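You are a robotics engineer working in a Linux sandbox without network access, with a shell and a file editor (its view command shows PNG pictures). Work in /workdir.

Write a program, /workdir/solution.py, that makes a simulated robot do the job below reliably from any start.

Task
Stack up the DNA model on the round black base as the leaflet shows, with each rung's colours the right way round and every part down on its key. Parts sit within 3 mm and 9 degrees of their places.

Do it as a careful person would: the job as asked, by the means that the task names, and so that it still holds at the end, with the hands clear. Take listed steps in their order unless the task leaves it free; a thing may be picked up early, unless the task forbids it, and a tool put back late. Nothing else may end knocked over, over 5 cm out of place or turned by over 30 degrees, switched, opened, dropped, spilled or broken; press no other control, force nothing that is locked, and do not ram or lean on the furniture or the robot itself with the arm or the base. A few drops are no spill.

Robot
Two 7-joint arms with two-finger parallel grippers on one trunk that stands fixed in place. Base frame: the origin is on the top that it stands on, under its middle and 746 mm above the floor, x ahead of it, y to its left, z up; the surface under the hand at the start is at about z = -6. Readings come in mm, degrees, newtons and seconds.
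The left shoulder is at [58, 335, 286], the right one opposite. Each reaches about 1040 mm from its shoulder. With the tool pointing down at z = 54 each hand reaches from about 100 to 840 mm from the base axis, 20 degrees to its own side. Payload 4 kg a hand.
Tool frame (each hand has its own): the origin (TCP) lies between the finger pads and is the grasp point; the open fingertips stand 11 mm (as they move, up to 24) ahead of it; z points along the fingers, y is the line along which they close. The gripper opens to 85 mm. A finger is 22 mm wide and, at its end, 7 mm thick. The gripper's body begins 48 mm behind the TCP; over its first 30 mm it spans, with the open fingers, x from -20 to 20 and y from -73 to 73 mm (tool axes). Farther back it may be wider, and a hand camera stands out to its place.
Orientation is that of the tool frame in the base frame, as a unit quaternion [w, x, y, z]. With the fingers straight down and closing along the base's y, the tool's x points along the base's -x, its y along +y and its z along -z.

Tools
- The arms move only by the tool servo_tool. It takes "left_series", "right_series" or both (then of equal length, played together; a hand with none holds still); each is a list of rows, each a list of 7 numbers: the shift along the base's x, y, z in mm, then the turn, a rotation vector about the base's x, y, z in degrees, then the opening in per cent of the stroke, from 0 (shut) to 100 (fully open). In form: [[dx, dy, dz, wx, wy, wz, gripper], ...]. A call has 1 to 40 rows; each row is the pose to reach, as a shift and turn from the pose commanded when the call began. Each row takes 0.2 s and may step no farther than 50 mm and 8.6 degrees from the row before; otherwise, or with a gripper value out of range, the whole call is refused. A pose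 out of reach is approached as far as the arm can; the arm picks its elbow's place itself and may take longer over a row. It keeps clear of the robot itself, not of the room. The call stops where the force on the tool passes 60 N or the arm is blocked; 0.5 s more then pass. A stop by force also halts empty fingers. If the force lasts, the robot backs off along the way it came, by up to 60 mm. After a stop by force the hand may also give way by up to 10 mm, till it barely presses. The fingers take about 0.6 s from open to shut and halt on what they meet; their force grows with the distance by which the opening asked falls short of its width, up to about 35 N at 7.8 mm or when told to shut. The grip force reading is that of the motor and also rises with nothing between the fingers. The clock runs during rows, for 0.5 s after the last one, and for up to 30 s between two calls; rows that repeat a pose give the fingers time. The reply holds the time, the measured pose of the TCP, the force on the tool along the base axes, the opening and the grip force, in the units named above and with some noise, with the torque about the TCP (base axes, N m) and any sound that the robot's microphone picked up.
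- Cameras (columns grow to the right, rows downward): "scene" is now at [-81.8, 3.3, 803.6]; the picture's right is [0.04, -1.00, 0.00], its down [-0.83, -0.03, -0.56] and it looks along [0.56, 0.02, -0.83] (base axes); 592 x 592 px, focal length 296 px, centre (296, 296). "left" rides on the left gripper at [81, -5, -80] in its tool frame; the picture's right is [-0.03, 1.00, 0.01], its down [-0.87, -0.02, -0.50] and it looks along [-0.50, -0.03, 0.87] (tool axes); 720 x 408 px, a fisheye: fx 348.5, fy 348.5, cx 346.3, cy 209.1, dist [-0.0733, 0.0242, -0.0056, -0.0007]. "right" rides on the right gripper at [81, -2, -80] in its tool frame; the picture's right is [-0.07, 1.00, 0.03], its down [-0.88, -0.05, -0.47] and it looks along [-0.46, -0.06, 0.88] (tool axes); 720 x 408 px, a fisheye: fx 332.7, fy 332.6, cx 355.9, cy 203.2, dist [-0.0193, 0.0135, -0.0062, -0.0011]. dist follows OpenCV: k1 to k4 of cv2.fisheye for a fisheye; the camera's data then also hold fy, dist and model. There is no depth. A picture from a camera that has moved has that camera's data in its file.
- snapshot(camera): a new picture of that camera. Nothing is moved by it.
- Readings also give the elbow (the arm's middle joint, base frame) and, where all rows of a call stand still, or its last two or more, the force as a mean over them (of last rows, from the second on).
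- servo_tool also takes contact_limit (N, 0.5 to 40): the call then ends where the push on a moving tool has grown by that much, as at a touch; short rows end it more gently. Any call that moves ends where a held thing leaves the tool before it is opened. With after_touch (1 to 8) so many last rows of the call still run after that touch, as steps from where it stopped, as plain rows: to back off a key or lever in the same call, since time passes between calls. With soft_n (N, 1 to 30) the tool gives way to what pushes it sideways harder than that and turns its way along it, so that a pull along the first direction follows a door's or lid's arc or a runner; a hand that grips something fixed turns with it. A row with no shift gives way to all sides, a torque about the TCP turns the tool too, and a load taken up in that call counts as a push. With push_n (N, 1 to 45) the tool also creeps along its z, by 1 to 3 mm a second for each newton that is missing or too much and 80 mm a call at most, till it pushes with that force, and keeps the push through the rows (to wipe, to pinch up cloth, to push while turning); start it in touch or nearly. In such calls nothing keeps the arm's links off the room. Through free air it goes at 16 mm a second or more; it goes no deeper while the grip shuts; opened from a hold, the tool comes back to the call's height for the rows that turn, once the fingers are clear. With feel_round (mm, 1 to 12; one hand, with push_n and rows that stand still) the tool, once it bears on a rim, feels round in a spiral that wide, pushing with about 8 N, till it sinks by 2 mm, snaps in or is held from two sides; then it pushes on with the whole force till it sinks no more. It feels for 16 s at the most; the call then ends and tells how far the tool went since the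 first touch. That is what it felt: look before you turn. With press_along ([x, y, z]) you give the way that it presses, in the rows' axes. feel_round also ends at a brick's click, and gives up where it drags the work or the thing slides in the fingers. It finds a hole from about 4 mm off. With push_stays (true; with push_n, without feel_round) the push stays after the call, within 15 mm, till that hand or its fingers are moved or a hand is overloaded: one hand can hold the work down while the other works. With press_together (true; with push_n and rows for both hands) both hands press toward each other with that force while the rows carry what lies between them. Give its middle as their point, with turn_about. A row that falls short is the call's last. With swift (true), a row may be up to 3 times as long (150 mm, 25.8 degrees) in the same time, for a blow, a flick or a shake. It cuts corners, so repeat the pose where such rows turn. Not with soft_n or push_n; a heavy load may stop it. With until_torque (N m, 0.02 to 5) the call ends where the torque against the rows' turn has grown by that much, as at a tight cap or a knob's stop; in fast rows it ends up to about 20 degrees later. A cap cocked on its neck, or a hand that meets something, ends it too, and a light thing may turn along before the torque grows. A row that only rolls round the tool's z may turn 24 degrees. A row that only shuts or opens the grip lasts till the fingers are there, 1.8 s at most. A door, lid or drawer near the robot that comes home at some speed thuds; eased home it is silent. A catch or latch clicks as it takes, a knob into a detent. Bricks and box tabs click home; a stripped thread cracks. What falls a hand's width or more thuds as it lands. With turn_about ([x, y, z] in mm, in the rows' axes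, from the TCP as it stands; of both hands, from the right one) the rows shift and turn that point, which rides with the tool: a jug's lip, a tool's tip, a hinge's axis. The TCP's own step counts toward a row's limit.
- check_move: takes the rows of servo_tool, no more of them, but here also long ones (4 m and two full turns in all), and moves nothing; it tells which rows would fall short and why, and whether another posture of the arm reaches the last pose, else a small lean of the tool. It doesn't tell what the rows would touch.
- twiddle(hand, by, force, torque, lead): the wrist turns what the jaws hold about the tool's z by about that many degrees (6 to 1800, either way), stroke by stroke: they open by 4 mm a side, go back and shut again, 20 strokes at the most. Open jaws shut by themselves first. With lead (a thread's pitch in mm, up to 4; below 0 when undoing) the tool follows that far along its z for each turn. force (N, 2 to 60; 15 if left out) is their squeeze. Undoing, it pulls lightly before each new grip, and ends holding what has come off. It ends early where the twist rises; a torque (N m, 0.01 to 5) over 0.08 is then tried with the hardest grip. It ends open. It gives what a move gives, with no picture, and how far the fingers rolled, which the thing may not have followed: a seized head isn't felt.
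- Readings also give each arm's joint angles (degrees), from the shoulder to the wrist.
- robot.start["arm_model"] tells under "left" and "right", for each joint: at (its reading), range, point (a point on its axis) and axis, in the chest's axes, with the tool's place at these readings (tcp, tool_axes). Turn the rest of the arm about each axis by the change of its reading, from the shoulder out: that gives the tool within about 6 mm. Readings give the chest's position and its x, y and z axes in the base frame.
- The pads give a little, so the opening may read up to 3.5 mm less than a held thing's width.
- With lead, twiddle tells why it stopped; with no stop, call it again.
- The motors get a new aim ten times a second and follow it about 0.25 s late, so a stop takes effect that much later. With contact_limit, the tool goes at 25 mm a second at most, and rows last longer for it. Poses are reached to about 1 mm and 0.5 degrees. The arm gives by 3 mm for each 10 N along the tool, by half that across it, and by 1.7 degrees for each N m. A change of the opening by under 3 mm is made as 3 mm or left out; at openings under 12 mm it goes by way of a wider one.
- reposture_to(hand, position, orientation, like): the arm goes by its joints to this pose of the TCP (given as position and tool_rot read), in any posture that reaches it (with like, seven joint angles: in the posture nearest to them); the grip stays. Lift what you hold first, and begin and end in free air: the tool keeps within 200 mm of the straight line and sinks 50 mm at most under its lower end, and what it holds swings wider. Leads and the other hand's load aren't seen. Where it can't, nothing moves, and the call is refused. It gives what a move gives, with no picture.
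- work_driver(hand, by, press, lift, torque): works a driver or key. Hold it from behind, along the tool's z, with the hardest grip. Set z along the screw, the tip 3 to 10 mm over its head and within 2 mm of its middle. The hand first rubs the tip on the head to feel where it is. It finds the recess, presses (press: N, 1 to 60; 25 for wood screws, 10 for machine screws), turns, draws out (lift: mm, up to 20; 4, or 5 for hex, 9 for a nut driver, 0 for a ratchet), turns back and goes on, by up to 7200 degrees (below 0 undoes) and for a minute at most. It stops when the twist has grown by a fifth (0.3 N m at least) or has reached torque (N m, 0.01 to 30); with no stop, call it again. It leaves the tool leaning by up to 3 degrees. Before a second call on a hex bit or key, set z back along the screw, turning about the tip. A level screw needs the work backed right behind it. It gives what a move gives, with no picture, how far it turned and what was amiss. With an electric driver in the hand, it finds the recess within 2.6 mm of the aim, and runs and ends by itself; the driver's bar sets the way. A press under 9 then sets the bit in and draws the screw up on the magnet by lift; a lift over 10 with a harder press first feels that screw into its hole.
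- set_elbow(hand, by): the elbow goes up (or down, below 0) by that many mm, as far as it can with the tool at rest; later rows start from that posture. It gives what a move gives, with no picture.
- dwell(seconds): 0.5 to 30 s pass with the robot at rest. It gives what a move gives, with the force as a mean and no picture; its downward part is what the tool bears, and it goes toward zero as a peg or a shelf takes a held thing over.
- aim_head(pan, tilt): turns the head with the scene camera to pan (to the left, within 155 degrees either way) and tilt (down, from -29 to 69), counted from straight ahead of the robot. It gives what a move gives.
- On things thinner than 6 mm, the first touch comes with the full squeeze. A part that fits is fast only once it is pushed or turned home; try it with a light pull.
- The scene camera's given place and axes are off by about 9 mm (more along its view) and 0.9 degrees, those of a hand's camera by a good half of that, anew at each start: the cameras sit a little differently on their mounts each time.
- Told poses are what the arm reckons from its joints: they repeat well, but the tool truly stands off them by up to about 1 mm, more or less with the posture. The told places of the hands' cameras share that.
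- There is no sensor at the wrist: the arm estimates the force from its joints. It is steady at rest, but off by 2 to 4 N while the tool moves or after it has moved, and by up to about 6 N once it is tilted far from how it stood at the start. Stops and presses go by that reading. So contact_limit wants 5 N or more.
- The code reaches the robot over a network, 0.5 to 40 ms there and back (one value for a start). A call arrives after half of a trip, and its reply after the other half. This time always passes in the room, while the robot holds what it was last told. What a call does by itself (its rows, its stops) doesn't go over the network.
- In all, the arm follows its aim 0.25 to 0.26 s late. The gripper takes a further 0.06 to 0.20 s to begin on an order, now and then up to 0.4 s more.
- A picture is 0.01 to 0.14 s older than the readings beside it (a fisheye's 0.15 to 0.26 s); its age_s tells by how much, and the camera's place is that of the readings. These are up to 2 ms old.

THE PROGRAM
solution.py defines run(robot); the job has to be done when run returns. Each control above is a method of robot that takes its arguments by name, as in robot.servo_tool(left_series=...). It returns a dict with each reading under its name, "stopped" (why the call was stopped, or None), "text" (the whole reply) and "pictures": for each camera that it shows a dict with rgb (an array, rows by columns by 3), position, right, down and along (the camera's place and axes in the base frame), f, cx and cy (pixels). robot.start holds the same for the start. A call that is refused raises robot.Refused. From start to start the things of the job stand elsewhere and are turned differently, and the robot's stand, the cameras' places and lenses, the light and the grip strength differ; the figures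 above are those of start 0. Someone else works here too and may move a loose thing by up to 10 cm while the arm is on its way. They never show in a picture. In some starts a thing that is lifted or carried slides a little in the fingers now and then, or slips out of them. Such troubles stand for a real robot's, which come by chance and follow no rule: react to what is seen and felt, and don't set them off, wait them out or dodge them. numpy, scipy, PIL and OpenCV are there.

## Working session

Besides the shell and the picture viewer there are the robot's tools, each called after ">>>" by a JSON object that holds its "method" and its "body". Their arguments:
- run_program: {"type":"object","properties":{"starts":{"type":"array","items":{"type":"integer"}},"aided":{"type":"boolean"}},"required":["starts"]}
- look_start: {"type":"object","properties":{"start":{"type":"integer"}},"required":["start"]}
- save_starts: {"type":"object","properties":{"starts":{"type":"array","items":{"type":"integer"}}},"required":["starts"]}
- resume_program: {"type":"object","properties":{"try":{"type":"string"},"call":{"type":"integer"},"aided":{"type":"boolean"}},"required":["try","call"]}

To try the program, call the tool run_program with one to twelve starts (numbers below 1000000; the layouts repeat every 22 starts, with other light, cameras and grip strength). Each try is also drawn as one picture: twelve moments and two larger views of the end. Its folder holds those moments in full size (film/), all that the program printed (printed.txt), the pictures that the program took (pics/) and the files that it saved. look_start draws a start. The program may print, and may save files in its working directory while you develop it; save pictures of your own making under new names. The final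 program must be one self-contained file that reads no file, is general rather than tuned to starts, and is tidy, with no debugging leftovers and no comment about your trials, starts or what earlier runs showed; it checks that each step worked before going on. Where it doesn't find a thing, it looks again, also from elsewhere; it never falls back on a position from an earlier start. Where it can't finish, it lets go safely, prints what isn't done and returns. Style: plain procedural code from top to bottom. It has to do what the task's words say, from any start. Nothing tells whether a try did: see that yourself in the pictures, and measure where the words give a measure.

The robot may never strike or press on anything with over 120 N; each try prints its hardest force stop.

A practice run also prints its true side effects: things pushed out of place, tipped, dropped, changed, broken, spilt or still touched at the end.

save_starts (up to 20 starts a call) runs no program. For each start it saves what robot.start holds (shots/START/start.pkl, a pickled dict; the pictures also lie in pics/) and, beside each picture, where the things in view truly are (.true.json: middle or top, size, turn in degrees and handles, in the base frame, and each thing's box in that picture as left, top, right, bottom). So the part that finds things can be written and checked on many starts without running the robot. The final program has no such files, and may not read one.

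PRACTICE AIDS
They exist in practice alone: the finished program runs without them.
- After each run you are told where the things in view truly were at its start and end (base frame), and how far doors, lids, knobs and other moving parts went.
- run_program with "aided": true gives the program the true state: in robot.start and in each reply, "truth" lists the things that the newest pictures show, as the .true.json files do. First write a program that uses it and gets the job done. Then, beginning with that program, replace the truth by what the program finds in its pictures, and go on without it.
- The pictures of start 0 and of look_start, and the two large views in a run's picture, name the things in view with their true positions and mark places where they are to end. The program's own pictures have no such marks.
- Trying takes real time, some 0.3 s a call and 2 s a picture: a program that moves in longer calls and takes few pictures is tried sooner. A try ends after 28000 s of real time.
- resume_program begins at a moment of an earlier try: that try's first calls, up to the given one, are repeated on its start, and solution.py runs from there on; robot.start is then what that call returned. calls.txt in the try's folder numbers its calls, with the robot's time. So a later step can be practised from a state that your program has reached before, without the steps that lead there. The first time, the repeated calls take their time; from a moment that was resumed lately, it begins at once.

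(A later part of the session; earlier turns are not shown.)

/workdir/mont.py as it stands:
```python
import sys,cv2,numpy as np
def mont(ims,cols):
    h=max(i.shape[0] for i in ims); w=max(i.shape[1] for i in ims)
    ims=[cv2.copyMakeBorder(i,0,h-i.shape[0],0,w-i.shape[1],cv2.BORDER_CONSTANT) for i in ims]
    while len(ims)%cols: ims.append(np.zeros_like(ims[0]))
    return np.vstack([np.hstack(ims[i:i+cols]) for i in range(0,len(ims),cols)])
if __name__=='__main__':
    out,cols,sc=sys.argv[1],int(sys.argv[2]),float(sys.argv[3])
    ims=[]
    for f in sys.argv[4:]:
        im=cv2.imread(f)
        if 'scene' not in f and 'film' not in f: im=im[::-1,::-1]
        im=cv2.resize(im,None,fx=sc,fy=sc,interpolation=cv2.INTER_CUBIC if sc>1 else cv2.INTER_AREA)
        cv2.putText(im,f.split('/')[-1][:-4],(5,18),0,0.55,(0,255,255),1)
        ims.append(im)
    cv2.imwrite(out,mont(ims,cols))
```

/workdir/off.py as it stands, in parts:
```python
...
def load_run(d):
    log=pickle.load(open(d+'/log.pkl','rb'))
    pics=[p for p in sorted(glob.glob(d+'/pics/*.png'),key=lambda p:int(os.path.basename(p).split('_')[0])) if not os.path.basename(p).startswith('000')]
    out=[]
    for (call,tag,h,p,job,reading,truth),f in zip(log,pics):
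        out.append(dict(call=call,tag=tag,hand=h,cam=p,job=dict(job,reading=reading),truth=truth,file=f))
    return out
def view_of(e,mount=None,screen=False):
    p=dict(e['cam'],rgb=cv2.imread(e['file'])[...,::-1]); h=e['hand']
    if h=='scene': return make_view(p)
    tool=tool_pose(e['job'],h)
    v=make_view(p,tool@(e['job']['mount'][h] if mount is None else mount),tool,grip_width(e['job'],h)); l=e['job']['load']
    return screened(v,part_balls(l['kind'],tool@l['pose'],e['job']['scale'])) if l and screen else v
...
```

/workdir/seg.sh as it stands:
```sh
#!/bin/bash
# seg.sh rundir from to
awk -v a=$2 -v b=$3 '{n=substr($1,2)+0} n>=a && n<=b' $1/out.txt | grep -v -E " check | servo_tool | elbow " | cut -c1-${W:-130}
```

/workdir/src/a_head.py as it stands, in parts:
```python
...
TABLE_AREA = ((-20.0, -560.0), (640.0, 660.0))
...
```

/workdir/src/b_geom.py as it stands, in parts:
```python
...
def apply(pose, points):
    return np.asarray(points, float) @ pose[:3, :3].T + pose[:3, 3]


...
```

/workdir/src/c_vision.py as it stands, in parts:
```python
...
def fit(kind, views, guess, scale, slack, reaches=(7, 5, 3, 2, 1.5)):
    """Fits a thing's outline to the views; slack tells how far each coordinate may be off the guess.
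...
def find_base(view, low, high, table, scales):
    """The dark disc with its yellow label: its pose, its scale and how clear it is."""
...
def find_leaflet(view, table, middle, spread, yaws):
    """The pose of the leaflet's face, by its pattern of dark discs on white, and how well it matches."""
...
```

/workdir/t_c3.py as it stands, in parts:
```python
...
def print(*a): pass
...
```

>>> {"method": "run_program", "body": {"starts": [1,12,15,25,19,6,203,206,207,22,23,24], "aided": true}}

```text
start 1: the program ran to its end; ended at 703 s after 457 calls; force stops 0; side effects: none; picture: runs/019_start1/film.png
truly, at the start (base frame, mm): green and red rung middle [306.0, 275.0, 9.0], turned -14.0 degrees; helix spacer middle [148.0, -88.0, 7.0], turned 154.0 degrees; yellow and blue rung middle [282.0, -213.0, 9.0], turned -11.0 degrees; helix spacer middle [364.0, -259.0, 0.0], turned 27.0 degrees; yellow and blue rung middle [280.0, 221.0, 9.0], turned 169.0 degrees; helix spacer middle [177.0, -345.0, 0.0], turned 119.0 degrees; green and red rung middle [298.0, 149.0, 9.0], turned -166.0 degrees; helix spacer middle [176.0, -185.0, 7.0], turned 116.0 degrees; green and red rung middle [316.0, -348.0, 2.0], turned 26.0 degrees; helix spacer middle [184.0, 334.0, 7.0], turned 59.0 degrees; yellow and blue rung middle [273.0, -157.0, 9.0], turned -1.0 degrees; helix spacer middle [225.0, 337.0, 7.0], turned -176.0 degrees; green and red rung middle [276.0, -100.0, 9.0], turned 174.0 degrees; helix spacer middle [192.0, 235.0, 7.0], turned 171.0 degrees; yellow and blue rung middle [351.0, 381.0, 2.0], turned 150.0 degrees; helix leaflet middle [507.0, -62.0, 124.0], turned -92.0 degrees
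truly, at the end (base frame, mm): green and red rung middle [262.0, 23.0, 109.0], turned -155.0 degrees; yellow and blue rung middle [261.0, 24.0, 128.0], turned 63.0 degrees; yellow and blue rung middle [261.0, 23.0, 51.0], turned -83.0 degrees; helix spacer middle [262.0, 23.0, 155.0], turned -46.0 degrees; green and red rung middle [261.0, 23.0, 89.0], turned 170.0 degrees; green and red rung middle [261.0, 23.0, 148.0], turned 98.0 degrees; yellow and blue rung middle [261.0, 24.0, 70.0], turned 134.0 degrees; green and red rung middle [261.0, 23.0, 31.0], turned -119.0 degrees; yellow and blue rung middle [262.0, 23.0, 167.0], turned -46.0 degrees
@457 The model is complete.

start 12: the program ran to its end; ended at 722 s after 471 calls; force stops 0; side effects: none; picture: runs/019_start12/film.png
truly, at the start (base frame, mm): green and red rung middle [251.0, -228.0, 17.0], turned -173.0 degrees; helix spacer middle [365.0, 157.0, 15.0], turned 70.0 degrees; yellow and blue rung middle [256.0, 168.0, 17.0], turned -19.0 degrees; helix spacer middle [412.0, -303.0, 7.0], turned -75.0 degrees; yellow and blue rung middle [249.0, -175.0, 17.0], turned 14.0 degrees; helix spacer middle [340.0, 296.0, 15.0], turned -119.0 degrees; green and red rung middle [243.0, -107.0, 17.0], turned 166.0 degrees; helix spacer middle [205.0, -357.0, 7.0], turned -110.0 degrees; green and red rung middle [279.0, -368.0, 13.0], turned 79.0 degrees; helix spacer middle [337.0, -311.0, 15.0], turned 67.0 degrees; yellow and blue rung middle [259.0, 227.0, 17.0], turned 166.0 degrees; helix spacer middle [428.0, 226.0, 7.0], turned -49.0 degrees; green and red rung middle [256.0, 276.0, 17.0], turned -17.0 degrees; helix spacer middle [334.0, -205.0, 15.0], turned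 131.0 degrees; yellow and blue rung middle [358.0, 374.0, 16.0], turned -138.0 degrees; helix leaflet middle [626.0, -36.0, 132.0], turned -80.0 degrees
truly, at the end (base frame, mm): green and red rung middle [295.0, 0.0, 94.0], turned 156.0 degrees; yellow and blue rung middle [295.0, 0.0, 57.0], turned -96.0 degrees; helix spacer middle [295.0, 1.0, 120.0], turned 48.0 degrees; yellow and blue rung middle [295.0, 0.0, 75.0], turned 119.0 degrees; helix spacer middle [295.0, 1.0, 102.0], turned -168.0 degrees; green and red rung middle [295.0, 0.0, 38.0], turned -132.0 degrees; helix spacer middle [295.0, 0.0, 158.0], turned -62.0 degrees; green and red rung middle [295.0, 0.0, 151.0], turned 81.0 degrees; yellow and blue rung middle [295.0, 1.0, 132.0], turned 48.0 degrees; green and red rung middle [295.0, 0.0, 113.0], turned -168.0 degrees; yellow and blue rung middle [295.0, 0.0, 170.0], turned -61.0 degrees
@471 The model is complete.

start 15: the program ran to its end; ended at 860 s after 545 calls; force stops 0; side effects: none; picture: runs/019_start15/film.png
truly, at the start (base frame, mm): green and red rung middle [285.0, 304.0, 11.0], turned 180.0 degrees; helix spacer middle [204.0, -118.0, 9.0], turned 133.0 degrees; yellow and blue rung middle [287.0, -340.0, 11.0], turned 151.0 degrees; helix spacer middle [198.0, -191.0, 9.0], turned 13.0 degrees; yellow and blue rung middle [286.0, 239.0, 11.0], turned 3.0 degrees; helix spacer middle [401.0, -186.0, 1.0], turned -78.0 degrees; green and red rung middle [299.0, 176.0, 11.0], turned 3.0 degrees; helix spacer middle [177.0, -277.0, 9.0], turned 93.0 degrees; green and red rung middle [303.0, -129.0, 11.0], turned 178.0 degrees; helix spacer middle [152.0, 382.0, 9.0], turned -76.0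 degrees; yellow and blue rung middle [299.0, -183.0, 11.0], turned -17.0 degrees; helix spacer middle [163.0, 312.0, 9.0], turned 95.0 degrees; green and red rung middle [310.0, -243.0, 11.0], turned 2.0 degrees; helix spacer middle [426.0, 318.0, 1.0], turned -122.0 degrees; yellow and blue rung middle [304.0, 394.0, 11.0], turned -146.0 degrees; helix leaflet middle [556.0, -98.0, 125.0], turned -95.0 degrees
truly, at the end (base frame, mm): green and red rung middle [297.0, 9.0, 147.0], turned 151.0 degrees; yellow and blue rung middle [297.0, 9.0, 167.0], turned 6.0 degrees; helix spacer middle [297.0, 9.0, 78.0], turned 43.0 degrees; yellow and blue rung middle [297.0, 9.0, 51.0], turned -29.0 degrees; helix spacer middle [297.0, 9.0, 58.0], turned 6.0 degrees; green and red rung middle [297.0, 9.0, 90.0], turned -137.0 degrees; green and red rung middle [297.0, 10.0, 32.0], turned -66.0 degrees; helix spacer middle [297.0, 10.0, 155.0], turned 7.0 degrees; yellow and blue rung middle [297.0, 9.0, 70.0], turned -173.0 degrees; helix spacer middle [297.0, 9.0, 135.0], turned 150.0 degrees; green and red rung middle [297.0, 10.0, 109.0], turned -102.0 degrees; yellow and blue rung middle [297.0, 9.0, 128.0], turned 113.0 degrees
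@545 The model is complete.

start 25: the program ran to its end; ended at 33 s after 16 calls; force stops 0; side effects: none; picture: runs/019_start25/film.png
truly, at the start (base frame, mm): green and red rung middle [309.0, -110.0, 16.0], turned -177.0 degrees; helix spacer middle [215.0, 10.0, 14.0], turned -10.0 degrees; yellow and blue rung middle [278.0, 267.0, 16.0], turned -12.0 degrees; helix spacer middle [204.0, -69.0, 14.0], turned -150.0 degrees; yellow and blue rung middle [319.0, -42.0, 16.0], turned 10.0 degrees; helix spacer middle [210.0, -180.0, 14.0], turned -60.0 degrees; green and red rung middle [290.0, 321.0, 16.0], turned -5.0 degrees; helix spacer middle [257.0, -237.0, 6.0], turned 79.0 degrees; green and red rung middle [353.0, -239.0, 8.0], turned 161.0 degrees; helix spacer middle [386.0, 274.0, 6.0], turned 161.0 degrees; yellow and blue rung middle [275.0, 396.0, 16.0], turned 151.0 degrees; helix spacer middle [184.0, 502.0, 6.0], turned 14.0 degrees; green and red rung middle [312.0, 17.0, 16.0], turned -178.0 degrees; helix spacer middle [205.0, 319.0, 14.0], turned 125.0 degrees; yellow and blue rung middle [388.0, 464.0, 13.0], turned -179.0 degrees; helix leaflet middle [570.0, 183.0, 130.0], turned -87.0 degrees
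truly, at the end (base frame, mm): green and red rung middle [309.0, -110.0, 16.0], turned -177.0 degrees; helix spacer middle [215.0, 10.0, 14.0], turned -10.0 degrees; yellow and blue rung middle [278.0, 267.0, 16.0], turned -12.0 degrees; helix spacer middle [204.0, -69.0, 14.0], turned -150.0 degrees; yellow and blue rung middle [319.0, -42.0, 16.0], turned 10.0 degrees; helix spacer middle [210.0, -180.0, 14.0], turned -60.0 degrees; green and red rung middle [290.0, 321.0, 16.0], turned -5.0 degrees; helix spacer middle [257.0, -237.0, 6.0], turned 79.0 degrees; green and red rung middle [353.0, -239.0, 8.0], turned 161.0 degrees; helix spacer middle [386.0, 274.0, 6.0], turned 161.0 degrees; yellow and blue rung middle [275.0, 396.0, 16.0], turned 151.0 degrees; helix spacer middle [184.0, 502.0, 6.0], turned 14.0 degrees; green and red rung middle [312.0, 17.0, 16.0], turned -178.0 degrees; helix spacer middle [205.0, 319.0, 14.0], turned 125.0 degrees; yellow and blue rung middle [388.0, 464.0, 13.0], turned -179.0 degrees
@16 Not done: the base or the leaflet was not found. The model has 0 of its 15 parts.

start 19: the program ran to its end; ended at 769 s after 491 calls; force stops 0; side effects: none; picture: runs/019_start19/film.png
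truly, at the start (base frame, mm): green and red rung middle [316.0, 379.0, 13.0], turned 177.0 degrees; helix spacer middle [201.0, 46.0, 10.0], turned -44.0 degrees; yellow and blue rung middle [306.0, 440.0, 13.0], turned -173.0 degrees; helix spacer middle [204.0, -25.0, 10.0], turned -58.0 degrees; yellow and blue rung middle [334.0, 37.0, 13.0], turned -180.0 degrees; helix spacer middle [229.0, -95.0, 10.0], turned -107.0 degrees; green and red rung middle [332.0, 298.0, 13.0], turned 2.0 degrees; helix spacer middle [202.0, -202.0, 6.0], turned 23.0 degrees; green and red rung middle [361.0, -186.0, 11.0], turned -25.0 degrees; helix spacer middle [169.0, 469.0, 10.0], turned -11.0 degrees; yellow and blue rung middle [316.0, -92.0, 13.0], turned 180.0 degrees; helix spacer middle [225.0, 411.0, 10.0], turned -133.0 degrees; green and red rung middle [322.0, -17.0, 13.0], turned 180.0 degrees; helix spacer middle [204.0, 373.0, 10.0], turned -84.0 degrees; yellow and blue rung middle [281.0, 502.0, 13.0], turned -6.0 degrees; right helix board middle [277.0, -63.0, -3.0], turned -86.0 degrees
truly, at the end (base frame, mm): green and red rung middle [237.0, 171.0, 99.0], turned -158.0 degrees; yellow and blue rung middle [237.0, 171.0, 141.0], turned 94.0 degrees; yellow and blue rung middle [237.0, 170.0, 57.0], turned -51.0 degrees; green and red rung middle [237.0, 171.0, 120.0], turned -122.0 degrees; helix spacer middle [238.0, 170.0, 170.0], turned 165.0 degrees; green and red rung middle [237.0, 170.0, 162.0], turned 129.0 degrees; helix spacer middle [237.0, 170.0, 149.0], turned -50.0 degrees; yellow and blue rung middle [237.0, 171.0, 78.0], turned 166.0 degrees; green and red rung middle [237.0, 170.0, 36.0], turned -87.0 degrees; yellow and blue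 rung middle [238.0, 170.0, 183.0], turned -14.0 degrees
@491 The model is complete.

start 6: the program ran to its end; ended at 736 s after 480 calls; force stops 0; side effects: none; picture: runs/019_start6/film.png
truly, at the start (base frame, mm): green and red rung middle [277.0, -77.0, 13.0], turned 178.0 degrees; helix spacer middle [149.0, -11.0, 11.0], turned 157.0 degrees; yellow and blue rung middle [269.0, -3.0, 13.0], turned 179.0 degrees; helix spacer middle [232.0, -209.0, 11.0], turned 174.0 degrees; yellow and blue rung middle [331.0, 307.0, 13.0], turned 177.0 degrees; helix spacer middle [190.0, -157.0, 11.0], turned -11.0 degrees; green and red rung middle [336.0, 243.0, 13.0], turned 1.0 degrees; helix spacer middle [177.0, -196.0, 11.0], turned 173.0 degrees; green and red rung middle [345.0, -237.0, 5.0], turned -170.0 degrees; helix spacer middle [239.0, 420.0, 11.0], turned -151.0 degrees; yellow and blue rung middle [345.0, 371.0, 13.0], turned -166.0 degrees; helix spacer middle [230.0, 359.0, 11.0], turned -73.0 degrees; green and red rung middle [288.0, -139.0, 13.0], turned 4.0 degrees; helix spacer middle [212.0, 317.0, 11.0], turned 176.0 degrees; yellow and blue rung middle [439.0, 454.0, 9.0], turned -171.0 degrees; helix leaflet middle [576.0, -11.0, 126.0], turned -85.0 degrees
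truly, at the end (base frame, mm): green and red rung middle [241.0, 125.0, 100.0], turned -164.0 degrees; helix spacer middle [241.0, 125.0, 108.0], turned -128.0 degrees; yellow and blue rung middle [242.0, 126.0, 57.0], turned -57.0 degrees; helix spacer middle [242.0, 126.0, 66.0], turned 159.0 degrees; yellow and blue rung middle [241.0, 126.0, 142.0], turned 85.0 degrees; green and red rung middle [241.0, 126.0, 36.0], turned -94.0 degrees; helix spacer middle [242.0, 125.0, 87.0], turned -164.0 degrees; green and red rung middle [242.0, 126.0, 163.0], turned 121.0 degrees; yellow and blue rung middle [242.0, 125.0, 79.0], turned 160.0 degrees; helix spacer middle [242.0, 126.0, 171.0], turned 157.0 degrees; green and red rung middle [241.0, 126.0, 121.0], turned -129.0 degrees; helix spacer middle [242.0, 126.0, 150.0], turned 120.0 degrees; yellow and blue rung middle [242.0, 126.0, 184.0], turned -22.0 degrees
@480 The model is complete.

start 203: the program ran to its end; ended at 731 s after 482 calls; force stops 0; side effects: none; picture: runs/019_start203/film.png
truly, at the start (base frame, mm): green and red rung middle [257.0, 298.0, 11.0], turned -1.0 degrees; helix spacer middle [158.0, -58.0, 2.0], turned -98.0 degrees; yellow and blue rung middle [287.0, 202.0, 11.0], turned -4.0 degrees; helix spacer middle [224.0, -206.0, 9.0], turned 177.0 degrees; yellow and blue rung middle [302.0, -217.0, 11.0], turned 176.0 degrees; helix spacer middle [210.0, -325.0, 2.0], turned -68.0 degrees; green and red rung middle [318.0, -107.0, 11.0], turned -179.0 degrees; helix spacer middle [185.0, -284.0, 9.0], turned 156.0 degrees; green and red rung middle [310.0, -163.0, 11.0], turned 167.0 degrees; helix spacer middle [164.0, 303.0, 9.0], turned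 132.0 degrees; yellow and blue rung middle [292.0, -265.0, 11.0], turned -6.0 degrees; helix spacer middle [386.0, 324.0, 2.0], turned -71.0 degrees; green and red rung middle [291.0, 251.0, 11.0], turned -180.0 degrees; helix spacer middle [184.0, 241.0, 9.0], turned -62.0 degrees; yellow and blue rung middle [338.0, 421.0, 4.0], turned -45.0 degrees; helix leaflet middle [560.0, -5.0, 127.0], turned -87.0 degrees
truly, at the end (base frame, mm): green and red rung middle [288.0, 22.0, 143.0], turned 161.0 degrees; helix spacer middle [288.0, 22.0, 76.0], turned -126.0 degrees; yellow and blue rung middle [288.0, 22.0, 50.0], turned -20.0 degrees; yellow and blue rung middle [288.0, 22.0, 69.0], turned -164.0 degrees; green and red rung middle [288.0, 22.0, 32.0], turned -56.0 degrees; helix spacer middle [288.0, 22.0, 132.0], turned 162.0 degrees; green and red rung middle [288.0, 22.0, 88.0], turned -126.0 degrees; helix spacer middle [288.0, 22.0, 151.0], turned -163.0 degrees; yellow and blue rung middle [288.0, 23.0, 125.0], turned 125.0 degrees; green and red rung middle [288.0, 22.0, 106.0], turned -91.0 degrees; helix spacer middle [288.0, 22.0, 95.0], turned 89.0 degrees; yellow and blue rung middle [289.0, 22.0, 162.0], turned 16.0 degrees
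@482 The model is complete.

start 206: the program ran to its end; ended at 681 s after 455 calls; force stops 0; side effects: none; picture: runs/019_start206/film.png
truly, at the start (base frame, mm): green and red rung middle [367.0, -205.0, 11.0], turned -1.0 degrees; helix spacer middle [249.0, -60.0, 6.0], turned 178.0 degrees; yellow and blue rung middle [375.0, 354.0, 11.0], turned -10.0 degrees; helix spacer middle [230.0, 318.0, 9.0], turned -150.0 degrees; yellow and blue rung middle [375.0, -139.0, 11.0], turned 170.0 degrees; helix spacer middle [269.0, 238.0, 9.0], turned -26.0 degrees; green and red rung middle [332.0, -280.0, 11.0], turned 0.0 degrees; helix spacer middle [459.0, -147.0, 1.0], turned -141.0 degrees; green and red rung middle [346.0, -328.0, 7.0], turned -139.0 degrees; helix spacer middle [245.0, -95.0, 9.0], turned 93.0 degrees; yellow and blue rung middle [356.0, 310.0, 11.0], turned -10.0 degrees; helix spacer middle [468.0, 203.0, 1.0], turned -103.0 degrees; green and red rung middle [367.0, 254.0, 11.0], turned -19.0 degrees; helix spacer middle [249.0, -273.0, 9.0], turned -64.0 degrees; yellow and blue rung middle [456.0, 411.0, 4.0], turned 9.0 degrees; helix leaflet middle [655.0, 34.0, 126.0], turned -103.0 degrees
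truly, at the end (base frame, mm): green and red rung middle [339.0, 33.0, 33.0], turned -79.0 degrees; helix spacer middle [339.0, 33.0, 157.0], turned 174.0 degrees; yellow and blue rung middle [338.0, 32.0, 169.0], turned -7.0 degrees; helix spacer middle [339.0, 33.0, 137.0], turned 138.0 degrees; yellow and blue rung middle [339.0, 33.0, 72.0], turned 173.0 degrees; green and red rung middle [339.0, 33.0, 91.0], turned -151.0 degrees; helix spacer middle [339.0, 33.0, 79.0], turned -151.0 degrees; green and red rung middle [339.0, 33.0, 111.0], turned -114.0 degrees; yellow and blue rung middle [339.0, 33.0, 130.0], turned 102.0 degrees; green and red rung middle [339.0, 33.0, 149.0], turned 138.0 degrees; helix spacer middle [339.0, 32.0, 60.0], turned 173.0 degrees; yellow and blue rung middle [339.0, 33.0, 52.0], turned -42.0 degrees
@455 The model is complete.

start 207: the program ran to its end; ended at 713 s after 457 calls; force stops 0; side effects: none; picture: runs/019_start207/film.png
truly, at the start (base frame, mm): green and red rung middle [272.0, -124.0, 12.0], turned -174.0 degrees; helix spacer middle [120.0, -168.0, 1.0], turned -75.0 degrees; yellow and blue rung middle [279.0, 237.0, 12.0], turned -23.0 degrees; helix spacer middle [167.0, 352.0, 10.0], turned 140.0 degrees; yellow and blue rung middle [252.0, -44.0, 12.0], turned -29.0 degrees; helix spacer middle [183.0, 312.0, 10.0], turned -100.0 degrees; green and red rung middle [287.0, -194.0, 12.0], turned 2.0 degrees; helix spacer middle [193.0, 242.0, 10.0], turned 3.0 degrees; green and red rung middle [300.0, 360.0, 12.0], turned -2.0 degrees; helix spacer middle [228.0, 496.0, 1.0], turned 36.0 degrees; yellow and blue rung middle [303.0, 284.0, 12.0], turned -14.0 degrees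; helix spacer middle [183.0, -63.0, 10.0], turned -110.0 degrees; green and red rung middle [293.0, 424.0, 12.0], turned -7.0 degrees; helix spacer middle [270.0, 17.0, 10.0], turned 58.0 degrees; yellow and blue rung middle [369.0, 488.0, 3.0], turned 174.0 degrees; helix leaflet middle [578.0, 80.0, 126.0], turned -109.0 degrees
truly, at the end (base frame, mm): green and red rung middle [239.0, 123.0, 90.0], turned -178.0 degrees; helix spacer middle [239.0, 123.0, 98.0], turned 37.0 degrees; yellow and blue rung middle [239.0, 123.0, 52.0], turned -72.0 degrees; helix spacer middle [239.0, 123.0, 155.0], turned 143.0 degrees; yellow and blue rung middle [239.0, 123.0, 71.0], turned 145.0 degrees; helix spacer middle [239.0, 123.0, 136.0], turned -72.0 degrees; green and red rung middle [239.0, 123.0, 32.0], turned -109.0 degrees; green and red rung middle [239.0, 123.0, 148.0], turned 107.0 degrees; yellow and blue rung middle [239.0, 123.0, 167.0], turned -37.0 degrees; green and red rung middle [239.0, 123.0, 109.0], turned -144.0 degrees; yellow and blue rung middle [239.0, 123.0, 129.0], turned 72.0 degrees
@457 The model is complete.

start 22: the program ran to its end; ended at 744 s after 479 calls; force stops 0; side effects: none; picture: runs/019_start22/film.png
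truly, at the start (base frame, mm): green and red rung middle [318.0, -273.0, 12.0], turned -9.0 degrees; helix spacer middle [186.0, -123.0, 9.0], turned 35.0 degrees; yellow and blue rung middle [313.0, -142.0, 12.0], turned 6.0 degrees; helix spacer middle [223.0, -305.0, 9.0], turned 51.0 degrees; yellow and blue rung middle [271.0, 281.0, 12.0], turned 179.0 degrees; helix spacer middle [211.0, -252.0, 9.0], turned 9.0 degrees; green and red rung middle [282.0, 161.0, 12.0], turned 13.0 degrees; helix spacer middle [208.0, -342.0, 9.0], turned 24.0 degrees; green and red rung middle [324.0, -357.0, 12.0], turned 157.0 degrees; helix spacer middle [187.0, 339.0, 9.0], turned -157.0 degrees; yellow and blue rung middle [305.0, -200.0, 12.0], turned 1.0 degrees; helix spacer middle [154.0, 283.0, 9.0], turned -165.0 degrees; green and red rung middle [280.0, 228.0, 12.0], turned 176.0 degrees; helix spacer middle [176.0, 227.0, 9.0], turned -92.0 degrees; yellow and blue rung middle [318.0, 395.0, 11.0], turned -106.0 degrees; helix leaflet middle [561.0, 149.0, 126.0], turned -99.0 degrees
truly, at the end (base frame, mm): green and red rung middle [267.0, -1.0, 150.0], turned 105.0 degrees; yellow and blue rung middle [267.0, -2.0, 53.0], turned -77.0 degrees; yellow and blue rung middle [267.0, -1.0, 130.0], turned 67.0 degrees; green and red rung middle [267.0, -2.0, 33.0], turned -113.0 degrees; green and red rung middle [266.0, -1.0, 111.0], turned -149.0 degrees; helix spacer middle [267.0, -1.0, 138.0], turned -76.0 degrees; yellow and blue rung middle [267.0, -2.0, 72.0], turned 140.0 degrees; helix spacer middle [267.0, -1.0, 157.0], turned -40.0 degrees; green and red rung middle [267.0, -2.0, 91.0], turned 175.0 degrees; yellow and blue rung middle [267.0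, -1.0, 169.0], turned -40.0 degrees
@479 The model is complete.

start 23: the program ran to its end; ended at 700 s after 459 calls; force stops 0; side effects: none; picture: runs/019_start23/film.png
truly, at the start (base frame, mm): green and red rung middle [306.0, 275.0, 9.0], turned -14.0 degrees; helix spacer middle [148.0, -88.0, 7.0], turned 154.0 degrees; yellow and blue rung middle [282.0, -213.0, 9.0], turned -11.0 degrees; helix spacer middle [364.0, -259.0, 0.0], turned 27.0 degrees; yellow and blue rung middle [280.0, 221.0, 9.0], turned 169.0 degrees; helix spacer middle [177.0, -345.0, 0.0], turned 119.0 degrees; green and red rung middle [298.0, 149.0, 9.0], turned -166.0 degrees; helix spacer middle [176.0, -185.0, 7.0], turned 116.0 degrees; green and red rung middle [316.0, -348.0, 2.0], turned 26.0 degrees; helix spacer middle [184.0, 334.0, 7.0], turned 59.0 degrees; yellow and blue rung middle [273.0, -157.0, 9.0], turned -1.0 degrees; helix spacer middle [225.0, 337.0, 7.0], turned -176.0 degrees; green and red rung middle [276.0, -100.0, 9.0], turned 174.0 degrees; helix spacer middle [192.0, 235.0, 7.0], turned 171.0 degrees; yellow and blue rung middle [351.0, 381.0, 2.0], turned 150.0 degrees; helix leaflet middle [507.0, -62.0, 124.0], turned -92.0 degrees
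truly, at the end (base frame, mm): green and red rung middle [261.0, 23.0, 109.0], turned -155.0 degrees; yellow and blue rung middle [262.0, 24.0, 128.0], turned 61.0 degrees; yellow and blue rung middle [262.0, 23.0, 51.0], turned -82.0 degrees; helix spacer middle [262.0, 23.0, 155.0], turned -47.0 degrees; green and red rung middle [262.0, 24.0, 89.0], turned 169.0 degrees; green and red rung middle [262.0, 24.0, 148.0], turned 97.0 degrees; yellow and blue rung middle [262.0, 24.0, 70.0], turned 133.0 degrees; helix spacer middle [261.0, 24.0, 116.0], turned -119.0 degrees; green and red rung middle [262.0, 23.0, 31.0], turned -119.0 degrees; helix spacer middle [261.0, 24.0, 97.0], turned -155.0 degrees; yellow and blue rung middle [262.0, 23.0, 167.0], turned -47.0 degrees
@459 The model is complete.

start 24: the program ran to its end; ended at 777 s after 502 calls; force stops 0; side effects: none; picture: runs/019_start24/film.png
truly, at the start (base frame, mm): green and red rung middle [265.0, -251.0, 11.0], turned 174.0 degrees; helix spacer middle [158.0, -45.0, 9.0], turned -45.0 degrees; yellow and blue rung middle [280.0, 186.0, 11.0], turned -5.0 degrees; helix spacer middle [378.0, -116.0, 1.0], turned -175.0 degrees; yellow and blue rung middle [268.0, 255.0, 11.0], turned 163.0 degrees; helix spacer middle [151.0, -297.0, 1.0], turned -131.0 degrees; green and red rung middle [276.0, -115.0, 11.0], turned -171.0 degrees; helix spacer middle [172.0, -229.0, 9.0], turned -168.0 degrees; green and red rung middle [278.0, -55.0, 11.0], turned -12.0 degrees; helix spacer middle [205.0, 414.0, 9.0], turned -113.0 degrees; yellow and blue rung middle [283.0, 332.0, 11.0], turned -177.0 degrees; helix spacer middle [182.0, 326.0, 9.0], turned 73.0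 degrees; green and red rung middle [264.0, -178.0, 11.0], turned -6.0 degrees; helix spacer middle [257.0, 419.0, 9.0], turned 117.0 degrees; yellow and blue rung middle [404.0, 434.0, 3.0], turned 105.0 degrees; helix leaflet middle [571.0, 93.0, 126.0], turned -89.0 degrees
truly, at the end (base frame, mm): green and red rung middle [253.0, 73.0, 93.0], turned 161.0 degrees; helix spacer middle [253.0, 73.0, 61.0], turned -56.0 degrees; yellow and blue rung middle [253.0, 73.0, 53.0], turned -92.0 degrees; helix spacer middle [253.0, 73.0, 41.0], turned 88.0 degrees; yellow and blue rung middle [253.0, 73.0, 133.0], turned 52.0 degrees; green and red rung middle [253.0, 73.0, 113.0], turned -163.0 degrees; helix spacer middle [253.0, 73.0, 81.0], turned 161.0 degrees; green and red rung middle [253.0, 73.0, 33.0], turned -128.0 degrees; helix spacer middle [253.0, 73.0, 160.0], turned -59.0 degrees; yellow and blue rung middle [253.0, 73.0, 172.0], turned -57.0 degrees; helix spacer middle [253.0, 73.0, 120.0], turned -127.0 degrees; green and red rung middle [253.0, 73.0, 152.0], turned 85.0 degrees; helix spacer middle [253.0, 73.0, 101.0], turned 17.0 degrees; yellow and blue rung middle [253.0, 73.0, 73.0], turned 124.0 degrees
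@502 The model is complete.
```

```bash
cd /workdir; cp -r src src_bak_019; cat runs/019_start25/out.txt | cut -c1-250; ls runs/019_start25/pics; python3 odd.py runs/019_start* | cut -c1-900; grep -c "leant\|UNSAFE\|REFUSED\|stage" runs/019*/out.txt | tr '\n' ' '; python3 mont.py v/a.png 2 1 $(ls runs/019_start25/pics/*scene.png | tail -4)
```

```text
@1    set_elbow ['left hand out of reach, approached as far as the arm can: row 1']
@1    elbow left [ 95.  -3.  84. 104.   3.  76. 168.] [72.0, 340.9, 706.0]
@3    reposture left [122. -11. 100.  86.  11.  92. 159.] [110.0, 386.1, 700.1] -> 0 [ 1. 10.  3. 58. -1. 87.  2.] [135.1, 334.0, 699.9] None
@5    set_elbow ['right hand out of reach, approached as far as the arm can: row 1']
@5    elbow right [ 37.  16.  -8.  82.   2.  82. 135.] [157.8, -264.0, 690.2]
@7    reposture right [ 34.   4.  -9.  84.   1.  92. 137.] [89.0, -317.1, 705.0] -> 0 [ 7. 11.  2. 57. -1. 87.  1.] [139.0, -325.1, 698.9] None
@16 Not done: the base or the leaflet was not found. The model has 0 of its 15 parts.
000_left.json
000_left.png
000_right.json
000_right.png
000_scene.json
000_scene.png
013_scene.json
013_scene.png
015_scene.json
015_scene.png
017_scene.json
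017_scene.png
019_scene.json
019_scene.png
019_start1 @1 set_elbow ['left hand out of reach, approached as far as the arm can: row 1'] | @5 set_elbow ['right hand out of reach, approached as far as the arm can: row 1'] | @420 layK175/0 | insp0.77
019_start12 @1 set_elbow ['left hand out of reach, approached as far as the arm can: row 1'] | @5 set_elbow ['right hand out of reach, approached as far as the arm can: row 1'] | @370 lay149/12 | @434 lay123/0 | insp0.5
019_start15 @1 set_elbow ['left hand out of reach, approached as far as the arm can: row 1'] | @5 set_elbow ['right hand out of reach, approached as far as the arm can: row 1'] | @73 survey 0 14 True | @91 survey 1 15 False | @132 base [-0.36 0.34 0.04 -1.2] 0.41 | @421 ! right [8. -16.4 6.5 -0.6 -0.9 -0.1] None [67.5, 59.3, -19.0, 54.8, 0.2, 62.3, -107.0] | @423 ! right [9.5 -10.3 6.2 -0.2 -0.1 -0.] None [66.8, 60.5, -20.4, 53.0, 0.6, 63.0, -106.8] | insp0.72 | @446 survey 0 1 True | @464 survey 1 2 False | @474 lay303/30 | insp0.73
019_start19 @1 set_elbow ['left hand out of reach, approached as far as the arm can: row 1'] | @5 set_elbow ['right hand out of reach, approached as far as the arm can: row 1'] | @270 sits [1.13 -0.26 1.39 -0.3 0.11 -0.57] 0.38 0.53 | @336 SLID blue -2.9 | @352 lay145/18 | @391 lay125/0 | @430 lay171/18 | insp0.81
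019_start203 @1 set_elbow ['left hand out of reach, approached as far as the arm can: row 1'] | @5 set_elbow ['right hand out of reach, approached as far as the arm can: row 1'] | @238 top spacer [0.19 0.03 0.12 2.84] 0.39 | @287 SLID green -2.1 | @431 loose blue left [340.8 420. 3.7] 134.4 tilt 72.7 0.18 | insp0.74 | @467 top spacer [0.54 0.45 -0.2 2.12] 0.41 | insp0.76
019_start206 @1 set_elbow ['left hand out of reach, approached as far as the arm can: row 1'] | @5 set_elbow ['right hand out of reach, approached as far as the arm can: row 1'] | @86 SLID green -1.3 | @221 COLOUR green [('green', np.float64(0.37322433799871174)), ('green', np.float64(0.27564107605330 | @230 SLID green -2.7 | @377 SLID green -2.5 | @394 lay144/18 | @426 sits [0.44 -0.58 1.01 0.03 0.04 -0.03] 0.23 0.52 | insp0.74
019_start207 @1 set_elbow ['left hand out of reach, approached as far as the arm can: row 1'] | @5 set_elbow ['right hand out of reach, approached as far as the arm can: row 1'] | @67 stage right 12 16 [-24. 0. -14. 136. -20. 47. 109.] | @146 SLID blue -2.8 | @295 SLID green -1.9 | @393 SLID green -1.6 | insp0.71
019_start22 @1 set_elbow ['left hand out of reach, approached as far as the arm can: row 1'] | @5 set_elbow ['right hand out of reach, approached as far as the arm can: row 1'] | @116 SLID spacer -1.5 | @137 top spacer [-0.07 0.51 0.13 -1.28] 0.39 | @304 lay157/18 | @442 lay129/0 | insp0.64
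019_start23 @1 set_elbow ['left hand out of reach, approached as far as the arm can: row 1'] | @5 set_elbow ['right hand out of reach, approached as far as the arm can: row 1'] | @422 layK175/0 | insp0.63
019_start24 @1 set_elbow ['left hand out of reach, approached as far as the arm can: row 1'] | @5 set_elbow ['right hand out of reach, approached as far as the arm can: row 1'] | @341 ! right [14.2 -84.8 33.9 -3.9 1.2 -13.7] None [71.8, 52.7, -11.2, 60.6, 6.1, 59.6, 10.4] | @343 ! right [8.2 -17.3 7.6 -0.6 0.1 -1.7] None [73.5, 62.6, -13.2, 44.7, 7.4, 63.0, 22.1] | insp0.7 | @372 lay160/18 | @438 lay271/18 | insp0.6
019_start25 @1 set_elbow ['left hand out of reach, approached as far as the arm can: row 1'] | @5 set_elbow ['right hand out of reach, approached as far as the arm can: row 1'] | @16 Not done: the base or the leaflet was not found. The model has 0 of its 15 parts.
019_start6 @1 set_elbow ['left hand out of reach, approached as far as the arm can: row 1'] | @5 set_elbow ['right hand out of reach, approached as far as the arm can: row 1'] | @380 layK169/0 | @443 lay113/0 | insp0.82
runs/019_start1/out.txt:0 runs/019_start12/out.txt:0 runs/019_start15/out.txt:0 runs/019_start19/out.txt:0 runs/019_start203/out.txt:0 runs/019_start206/out.txt:0 runs/019_start207/out.txt:1 runs/019_start22/out.txt:0 runs/019_start23/out.txt:0 runs/019_start24/out.txt:0 runs/019_start25/out.txt:0 runs/019_start6/out.txt:0 
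```

View /workdir/v/a.png

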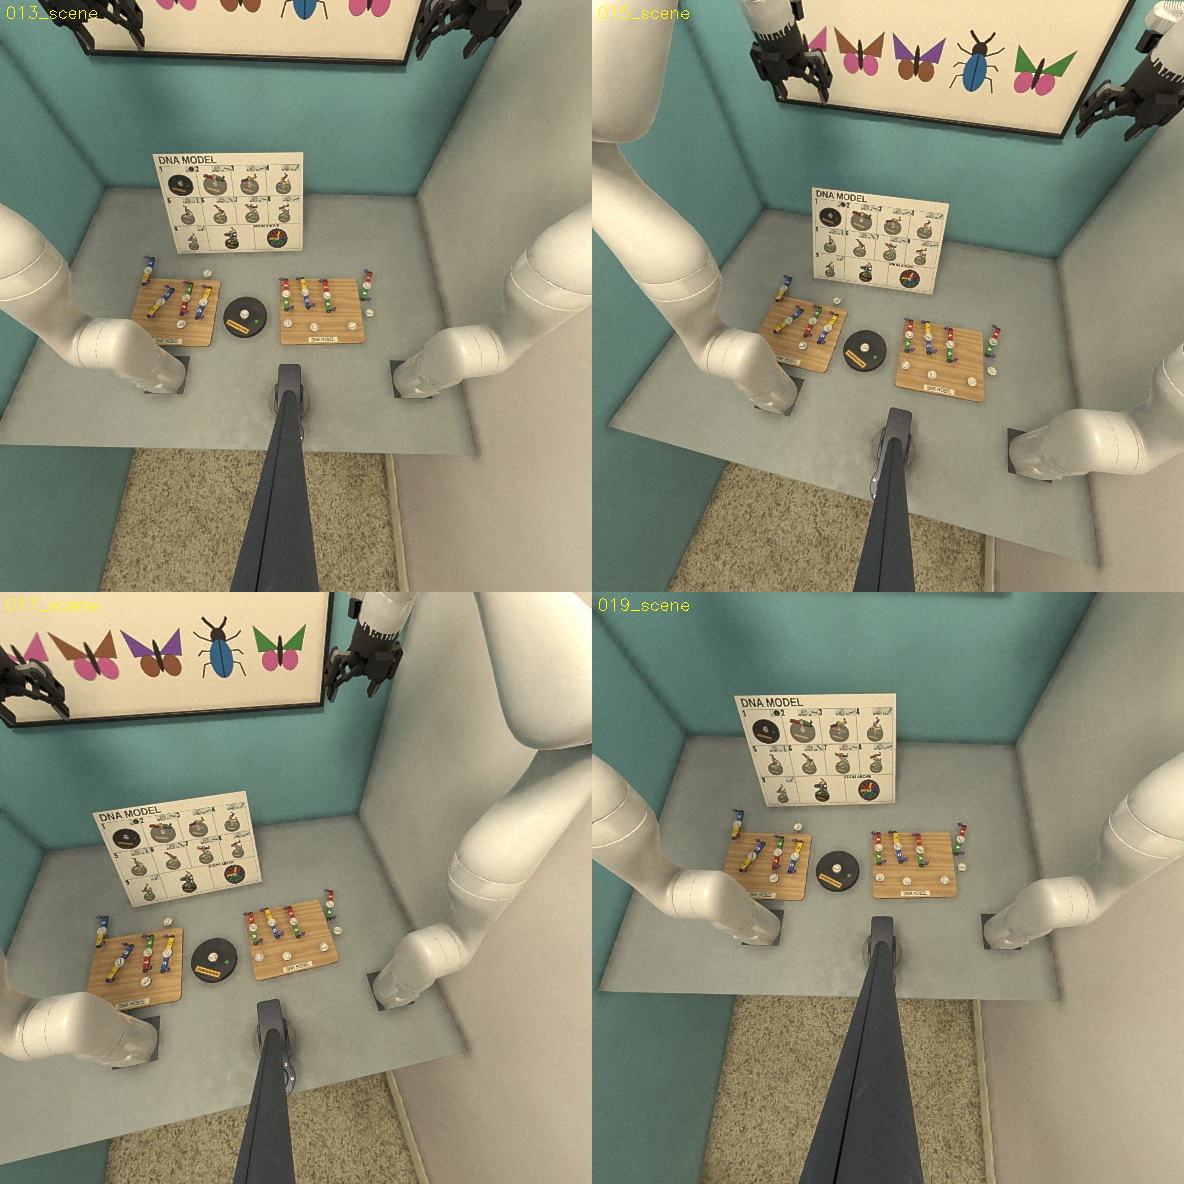

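```bash
cd /workdir && cat > t_r.py <<'EOF'
from t_ov import *
seen=set(); rows=[]
for d in sorted(glob.glob('runs/01[2-9]*'),reverse=True):
    n=d.split('start')[1]
    if n in seen: continue
    seen.add(n); L=load_run(d)
    for e in L:
        if e['hand']!='scene': break
        v=view_of(e); T={t['name']:t for t in e['truth']}
        base,scale,r=find_base(v,*TABLE_AREA,-6.,np.arange(.88,1.15,.03))
        sheet,m=find_leaflet(v,-6.,(520,30),300,np.arange(-135,-44,4.))
        s2,share=fit('leaflet',[v],sheet,1.,(20,20,2,1,1,5),(4,3,2))
        s3,share3=fit('leaflet',[v],sheet,1.,(20,20,15,1.5,1.5,5),(6,4,3,2))
        lf=T.get('helix leaflet'); c=lambda s:(apply(s,(0,195,0))[:2]-lf['centre'][:2]).round() if lf else None
        print(n,'round %.2f scale %.2f match %.2f share %.2f %.2f'%(r,scale,m,share,share3),(base[:2,3]-T['helix base']['centre'][:2]).round(),c(s2),c(s3),s3[2,3].round(),flush=True)
EOF
python3 t_r.py
```

```text
Traceback (most recent call last):
  File "/workdir/t_r.py", line 15, in <module>
    print(n,'round %.2f scale %.2f match %.2f share %.2f %.2f'%(r,scale,m,share,share3),(base[:2,3]-T['helix base']['centre'][:2]).round(),c(s2),c(s3),s3[2,3].round(),flush=True)
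                                                                                                    ~^^^^^^^^^^^^^^
KeyError: 'helix base'
```

```bash
cd /workdir && ./seg.sh runs/019_start15 410 500 | cut -c1-200; echo; ./seg.sh runs/019_start24 330 380 | cut -c1-200
```

```text
@416   sits [ 0.08 -0.92  0.38 -0.   -0.34  1.63] 0.21 0.82
@416 LEVEL 13 spacer 634.1
@421    ! right [  8.  -16.4   6.5  -0.6  -0.9  -0.1] None [67.5, 59.3, -19.0, 54.8, 0.2, 62.3, -107.0]
@423    ! right [  9.5 -10.3   6.2  -0.2  -0.1  -0. ] None [66.8, 60.5, -20.4, 53.0, 0.6, 63.0, -106.8]
@427   inspect right [ 0.22  0.6   0.   -0.35] 0.72
@427   sits [  2.66   0.91   4.1    1.63   0.52 -33.6 ] 0.78 0.32
@427   sits [ 0.85 -0.78  0.61 -0.07 -0.32  0.09] 0.4 0.88
@429    reposture right [ 24.  29. -42.  92.  20.  72. -15.] [247.1, -255.1, 655.0] -> 0 [51. 23. -1. 93.  1. 69.  3.] [168.9, -20
@446    survey 0 1 True
@464    survey 1 2 False
@464 LEVEL 13 spacer 710.0
@471   loose spacer left [152.5 382.2   1.7] -76.7 tilt 1.2 0.89
@474   plan left False False 303 lean 30 lay
@476   grip [ 0.4  0.  -0.3  0.   0.   0.1] None
@480   laid [-0.5  0.2  0.9 -0.2  0.   0. ] [240. 259.   0.]
@482 LEVEL 13 spacer 759.2
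@488   loose spacer right [239.6 258.9   1.2] -90.6 tilt 3.3 0.79
@489   plan right True False 0 lean 0 stack
@491   grip [ 0.3  0.2 -0.4 -0.2  0.1 -0.2] None
@497   hand [-0.41 -0.6   0.64  0.01] 0.64 24.1
@497   base [-0.41  0.32 -0.   -0.33] 0.79
@497   top green [ 0.49 -1.62  0.17 -0.37] 0.63
@500   lower (0, 0, 4) False True -1.3 off -0.1 -0.3

@332   lower (0, 0, 4) False True -0.6 off 0.0 -0.6
@339   sits [ 0.08  0.17 -0.51  0.43 -0.08 -1.42] 0.32 0.83
@339 LEVEL 11 spacer 495.6
@341    ! right [ 14.2 -84.8  33.9  -3.9   1.2 -13.7] None [71.8, 52.7, -11.2, 60.6, 6.1, 59.6, 10.4]
@343    ! right [  8.2 -17.3   7.6  -0.6   0.1  -1.7] None [73.5, 62.6, -13.2, 44.7, 7.4, 63.0, 22.1]
@347   inspect right [-0.28  0.6  -0.01  0.31] 0.7
@347   sits [-5.46  3.91  4.73 15.42 18.9  26.18] 0.77 0.4
@347   sits [ 0.21  0.   -1.15 -0.01 -0.08  0.18] 0.33 0.84
@364    survey 0 4 False
@364 LEVEL 11 spacer 531.6
@371   loose spacer left [ 151.3 -297.    -5.2] 49.9 tilt 0.9 0.84
@372   plan left False False 160 lean 18 lay
@374   grip [ 0.4 -0.1  0.3  0.1  0.  -0. ] None
@378   laid [-0.2 -0.1 -0.1 -0.  -0.2  0.3] [ 240. -252.    1.]
@380 LEVEL 11 spacer 572.3
```

```bash
cd /workdir && sed -i "s/(base\[:2,3\]-T\['helix base'\]\['centre'\]\[:2\]).round()/(base[:2,3]-L[-1]['job']['middle']).round()/" t_r.py && python3 t_r.py; grep -c "    ! " runs/01[3469]*/out.txt | grep -v ":0" | tr '\n' ' '
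```

```text
6 round 0.82 scale 1.06 match 0.93 share 0.98 0.99 [ 0. 14.] None None -16.0
25 round 0.80 scale 1.03 match 0.88 share 0.52 0.99 [-4.  0.] None None 28.0
25 round 0.81 scale 1.03 match 0.89 share 0.59 1.00 [-12.   4.] None None 26.0
25 round 0.80 scale 1.03 match 0.87 share 0.54 0.99 [0. 0.] None None 30.0
25 round 0.81 scale 1.03 match 0.88 share 0.54 0.99 [-4. -2.] None None 27.0
24 round 0.81 scale 1.03 match 0.93 share 0.97 0.99 [-5. -5.] None None 4.0
23 round 0.83 scale 0.97 match 0.93 share 1.00 1.00 [-8.  5.] None None -5.0
22 round 0.82 scale 1.00 match 0.93 share 0.99 0.99 [  7. -12.] None None 0.0
207 round 0.81 scale 0.97 match 0.93 share 1.00 1.00 [-17.  -5.] None None -13.0
206 round 0.77 scale 1.00 match 0.92 share 1.00 1.00 [-8. 21.] None None 1.0
203 round 0.81 scale 0.97 match 0.93 share 0.92 0.99 [-8. -2.] None None 14.0
19 round 0.80 scale 1.09 match 0.91 share 0.92 0.99 [-7.  6.] None None 11.0
15 round 0.81 scale 0.97 match 0.93 share 1.00 1.00 [-13.  -0.] None None -2.0
12 round 0.80 scale 0.97 match 0.93 share 0.91 1.00 [13.  4.] None None 15.0
1 round 0.81 scale 0.97 match 0.94 share 0.99 1.00 [-3.  2.] None None -12.0
9 round 0.75 scale 1.00 match 0.93 share 1.00 1.00 [ 0. -4.] None None 3.0
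3 round 0.80 scale 1.03 match 0.90 share 0.76 1.00 [ 2. 17.] None None 24.0
0 round 0.79 scale 1.00 match 0.94 share 0.99 1.00 [ 5. -6.] None None 3.0
210 round 0.82 scale 1.00 match 0.92 share 0.69 1.00 [26. 15.] None None 24.0
209 round 0.80 scale 1.00 match 0.93 share 1.00 1.00 [-34.  13.] None None -17.0
208 round 0.82 scale 0.97 match 0.94 share 0.95 1.00 [4. 6.] None None 9.0
205 round 0.81 scale 0.97 match 0.93 share 0.93 0.99 [-2. -0.] None None 11.0
204 round 0.77 scale 1.06 match 0.93 share 0.99 0.99 [-11.   1.] None None -2.0
202 round 0.82 scale 1.00 match 0.93 share 0.95 0.99 [-3.  1.] None None 9.0
201 round 0.81 scale 1.03 match 0.92 share 0.92 1.00 [-0. -4.] None None 12.0
200 round 0.76 scale 1.03 match 0.91 share 0.71 1.00 [13.  7.] None None 21.0
102 round 0.74 scale 1.00 match 0.92 share 1.00 1.00 [-15. -15.] None None -9.0
7 round 0.78 scale 0.94 match 0.93 share 1.00 1.00 [ 8. -3.] None None 2.0
4 round 0.80 scale 0.97 match 0.93 share 0.99 1.00 [2. 3.] None None -6.0
20 round 0.79 scale 1.00 match 0.91 share 0.64 1.00 [15. 12.] None None 25.0
13 round 0.80 scale 1.03 match 0.93 share 1.00 1.00 [15.  3.] None None -3.0
10 round 0.79 scale 0.97 match 0.93 share 0.95 1.00 [ 5. 11.] None None 10.0
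44 round 0.80 scale 1.00 match 0.93 share 0.99 0.99 [15. -6.] None None 4.0
18 round 0.76 scale 1.00 match 0.94 share 1.00 1.00 [-12.  10.] None None -2.0
118 round 0.78 scale 1.00 match 0.92 share 1.00 1.00 [-21.  -3.] None None -0.0
115 round 0.81 scale 0.94 match 0.93 share 0.99 0.99 [-23.  -6.] None None -1.0
111 round 0.80 scale 1.00 match 0.92 share 0.93 1.00 [-2. 11.] None None 12.0
109 round 0.83 scale 1.03 match 0.92 share 0.97 0.99 [ 2. -1.] None None 2.0
105 round 0.82 scale 1.09 match 0.91 share 0.76 0.99 [ -8. -17.] None None 24.0
103 round 0.78 scale 0.97 match 0.93 share 0.98 1.00 [-7.  5.] None None 6.0
101 round 0.77 scale 1.06 match 0.94 share 0.92 1.00 [ -8. -17.] None None 9.0
2 round 0.78 scale 1.00 match 0.93 share 0.99 0.99 [-5.  2.] None None -10.0
16 round 0.76 scale 1.06 match 0.92 share 1.00 0.99 [ 15. -10.] None None 8.0
11 round 0.82 scale 1.03 match 0.93 share 0.96 1.00 [-12.  -2.] None None 6.0
8 round 0.81 scale 1.03 match 0.91 share 0.68 0.99 [25. -4.] None None 25.0
5 round 0.80 scale 0.97 match 0.93 share 0.90 1.00 [2. 4.] None None 16.0
21 round 0.82 scale 1.03 match 0.90 share 0.91 1.00 [-4. -6.] None None 14.0
17 round 0.80 scale 1.06 match 0.91 share 0.95 1.00 [14. -1.] None None 7.0
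14 round 0.79 scale 1.00 match 0.93 share 0.99 1.00 [-14.  -3.] None None 3.0
runs/013_start11/out.txt:2 runs/013_start2/out.txt:2 runs/013_start6/out.txt:1 runs/014_start101/out.txt:2 runs/014_start102/out.txt:3 runs/014_start103/out.txt:2 runs/014_start18/out.txt:2 runs/014_start44/out.txt:1 runs/016_start200/out.txt:2 runs/016_start203/out.txt:7 runs/016_start206/out.txt:11 runs/016_start207/out.txt:1 runs/016_start209/out.txt:2 runs/019_start15/out.txt:2 runs/019_start24/out.txt:2 
```

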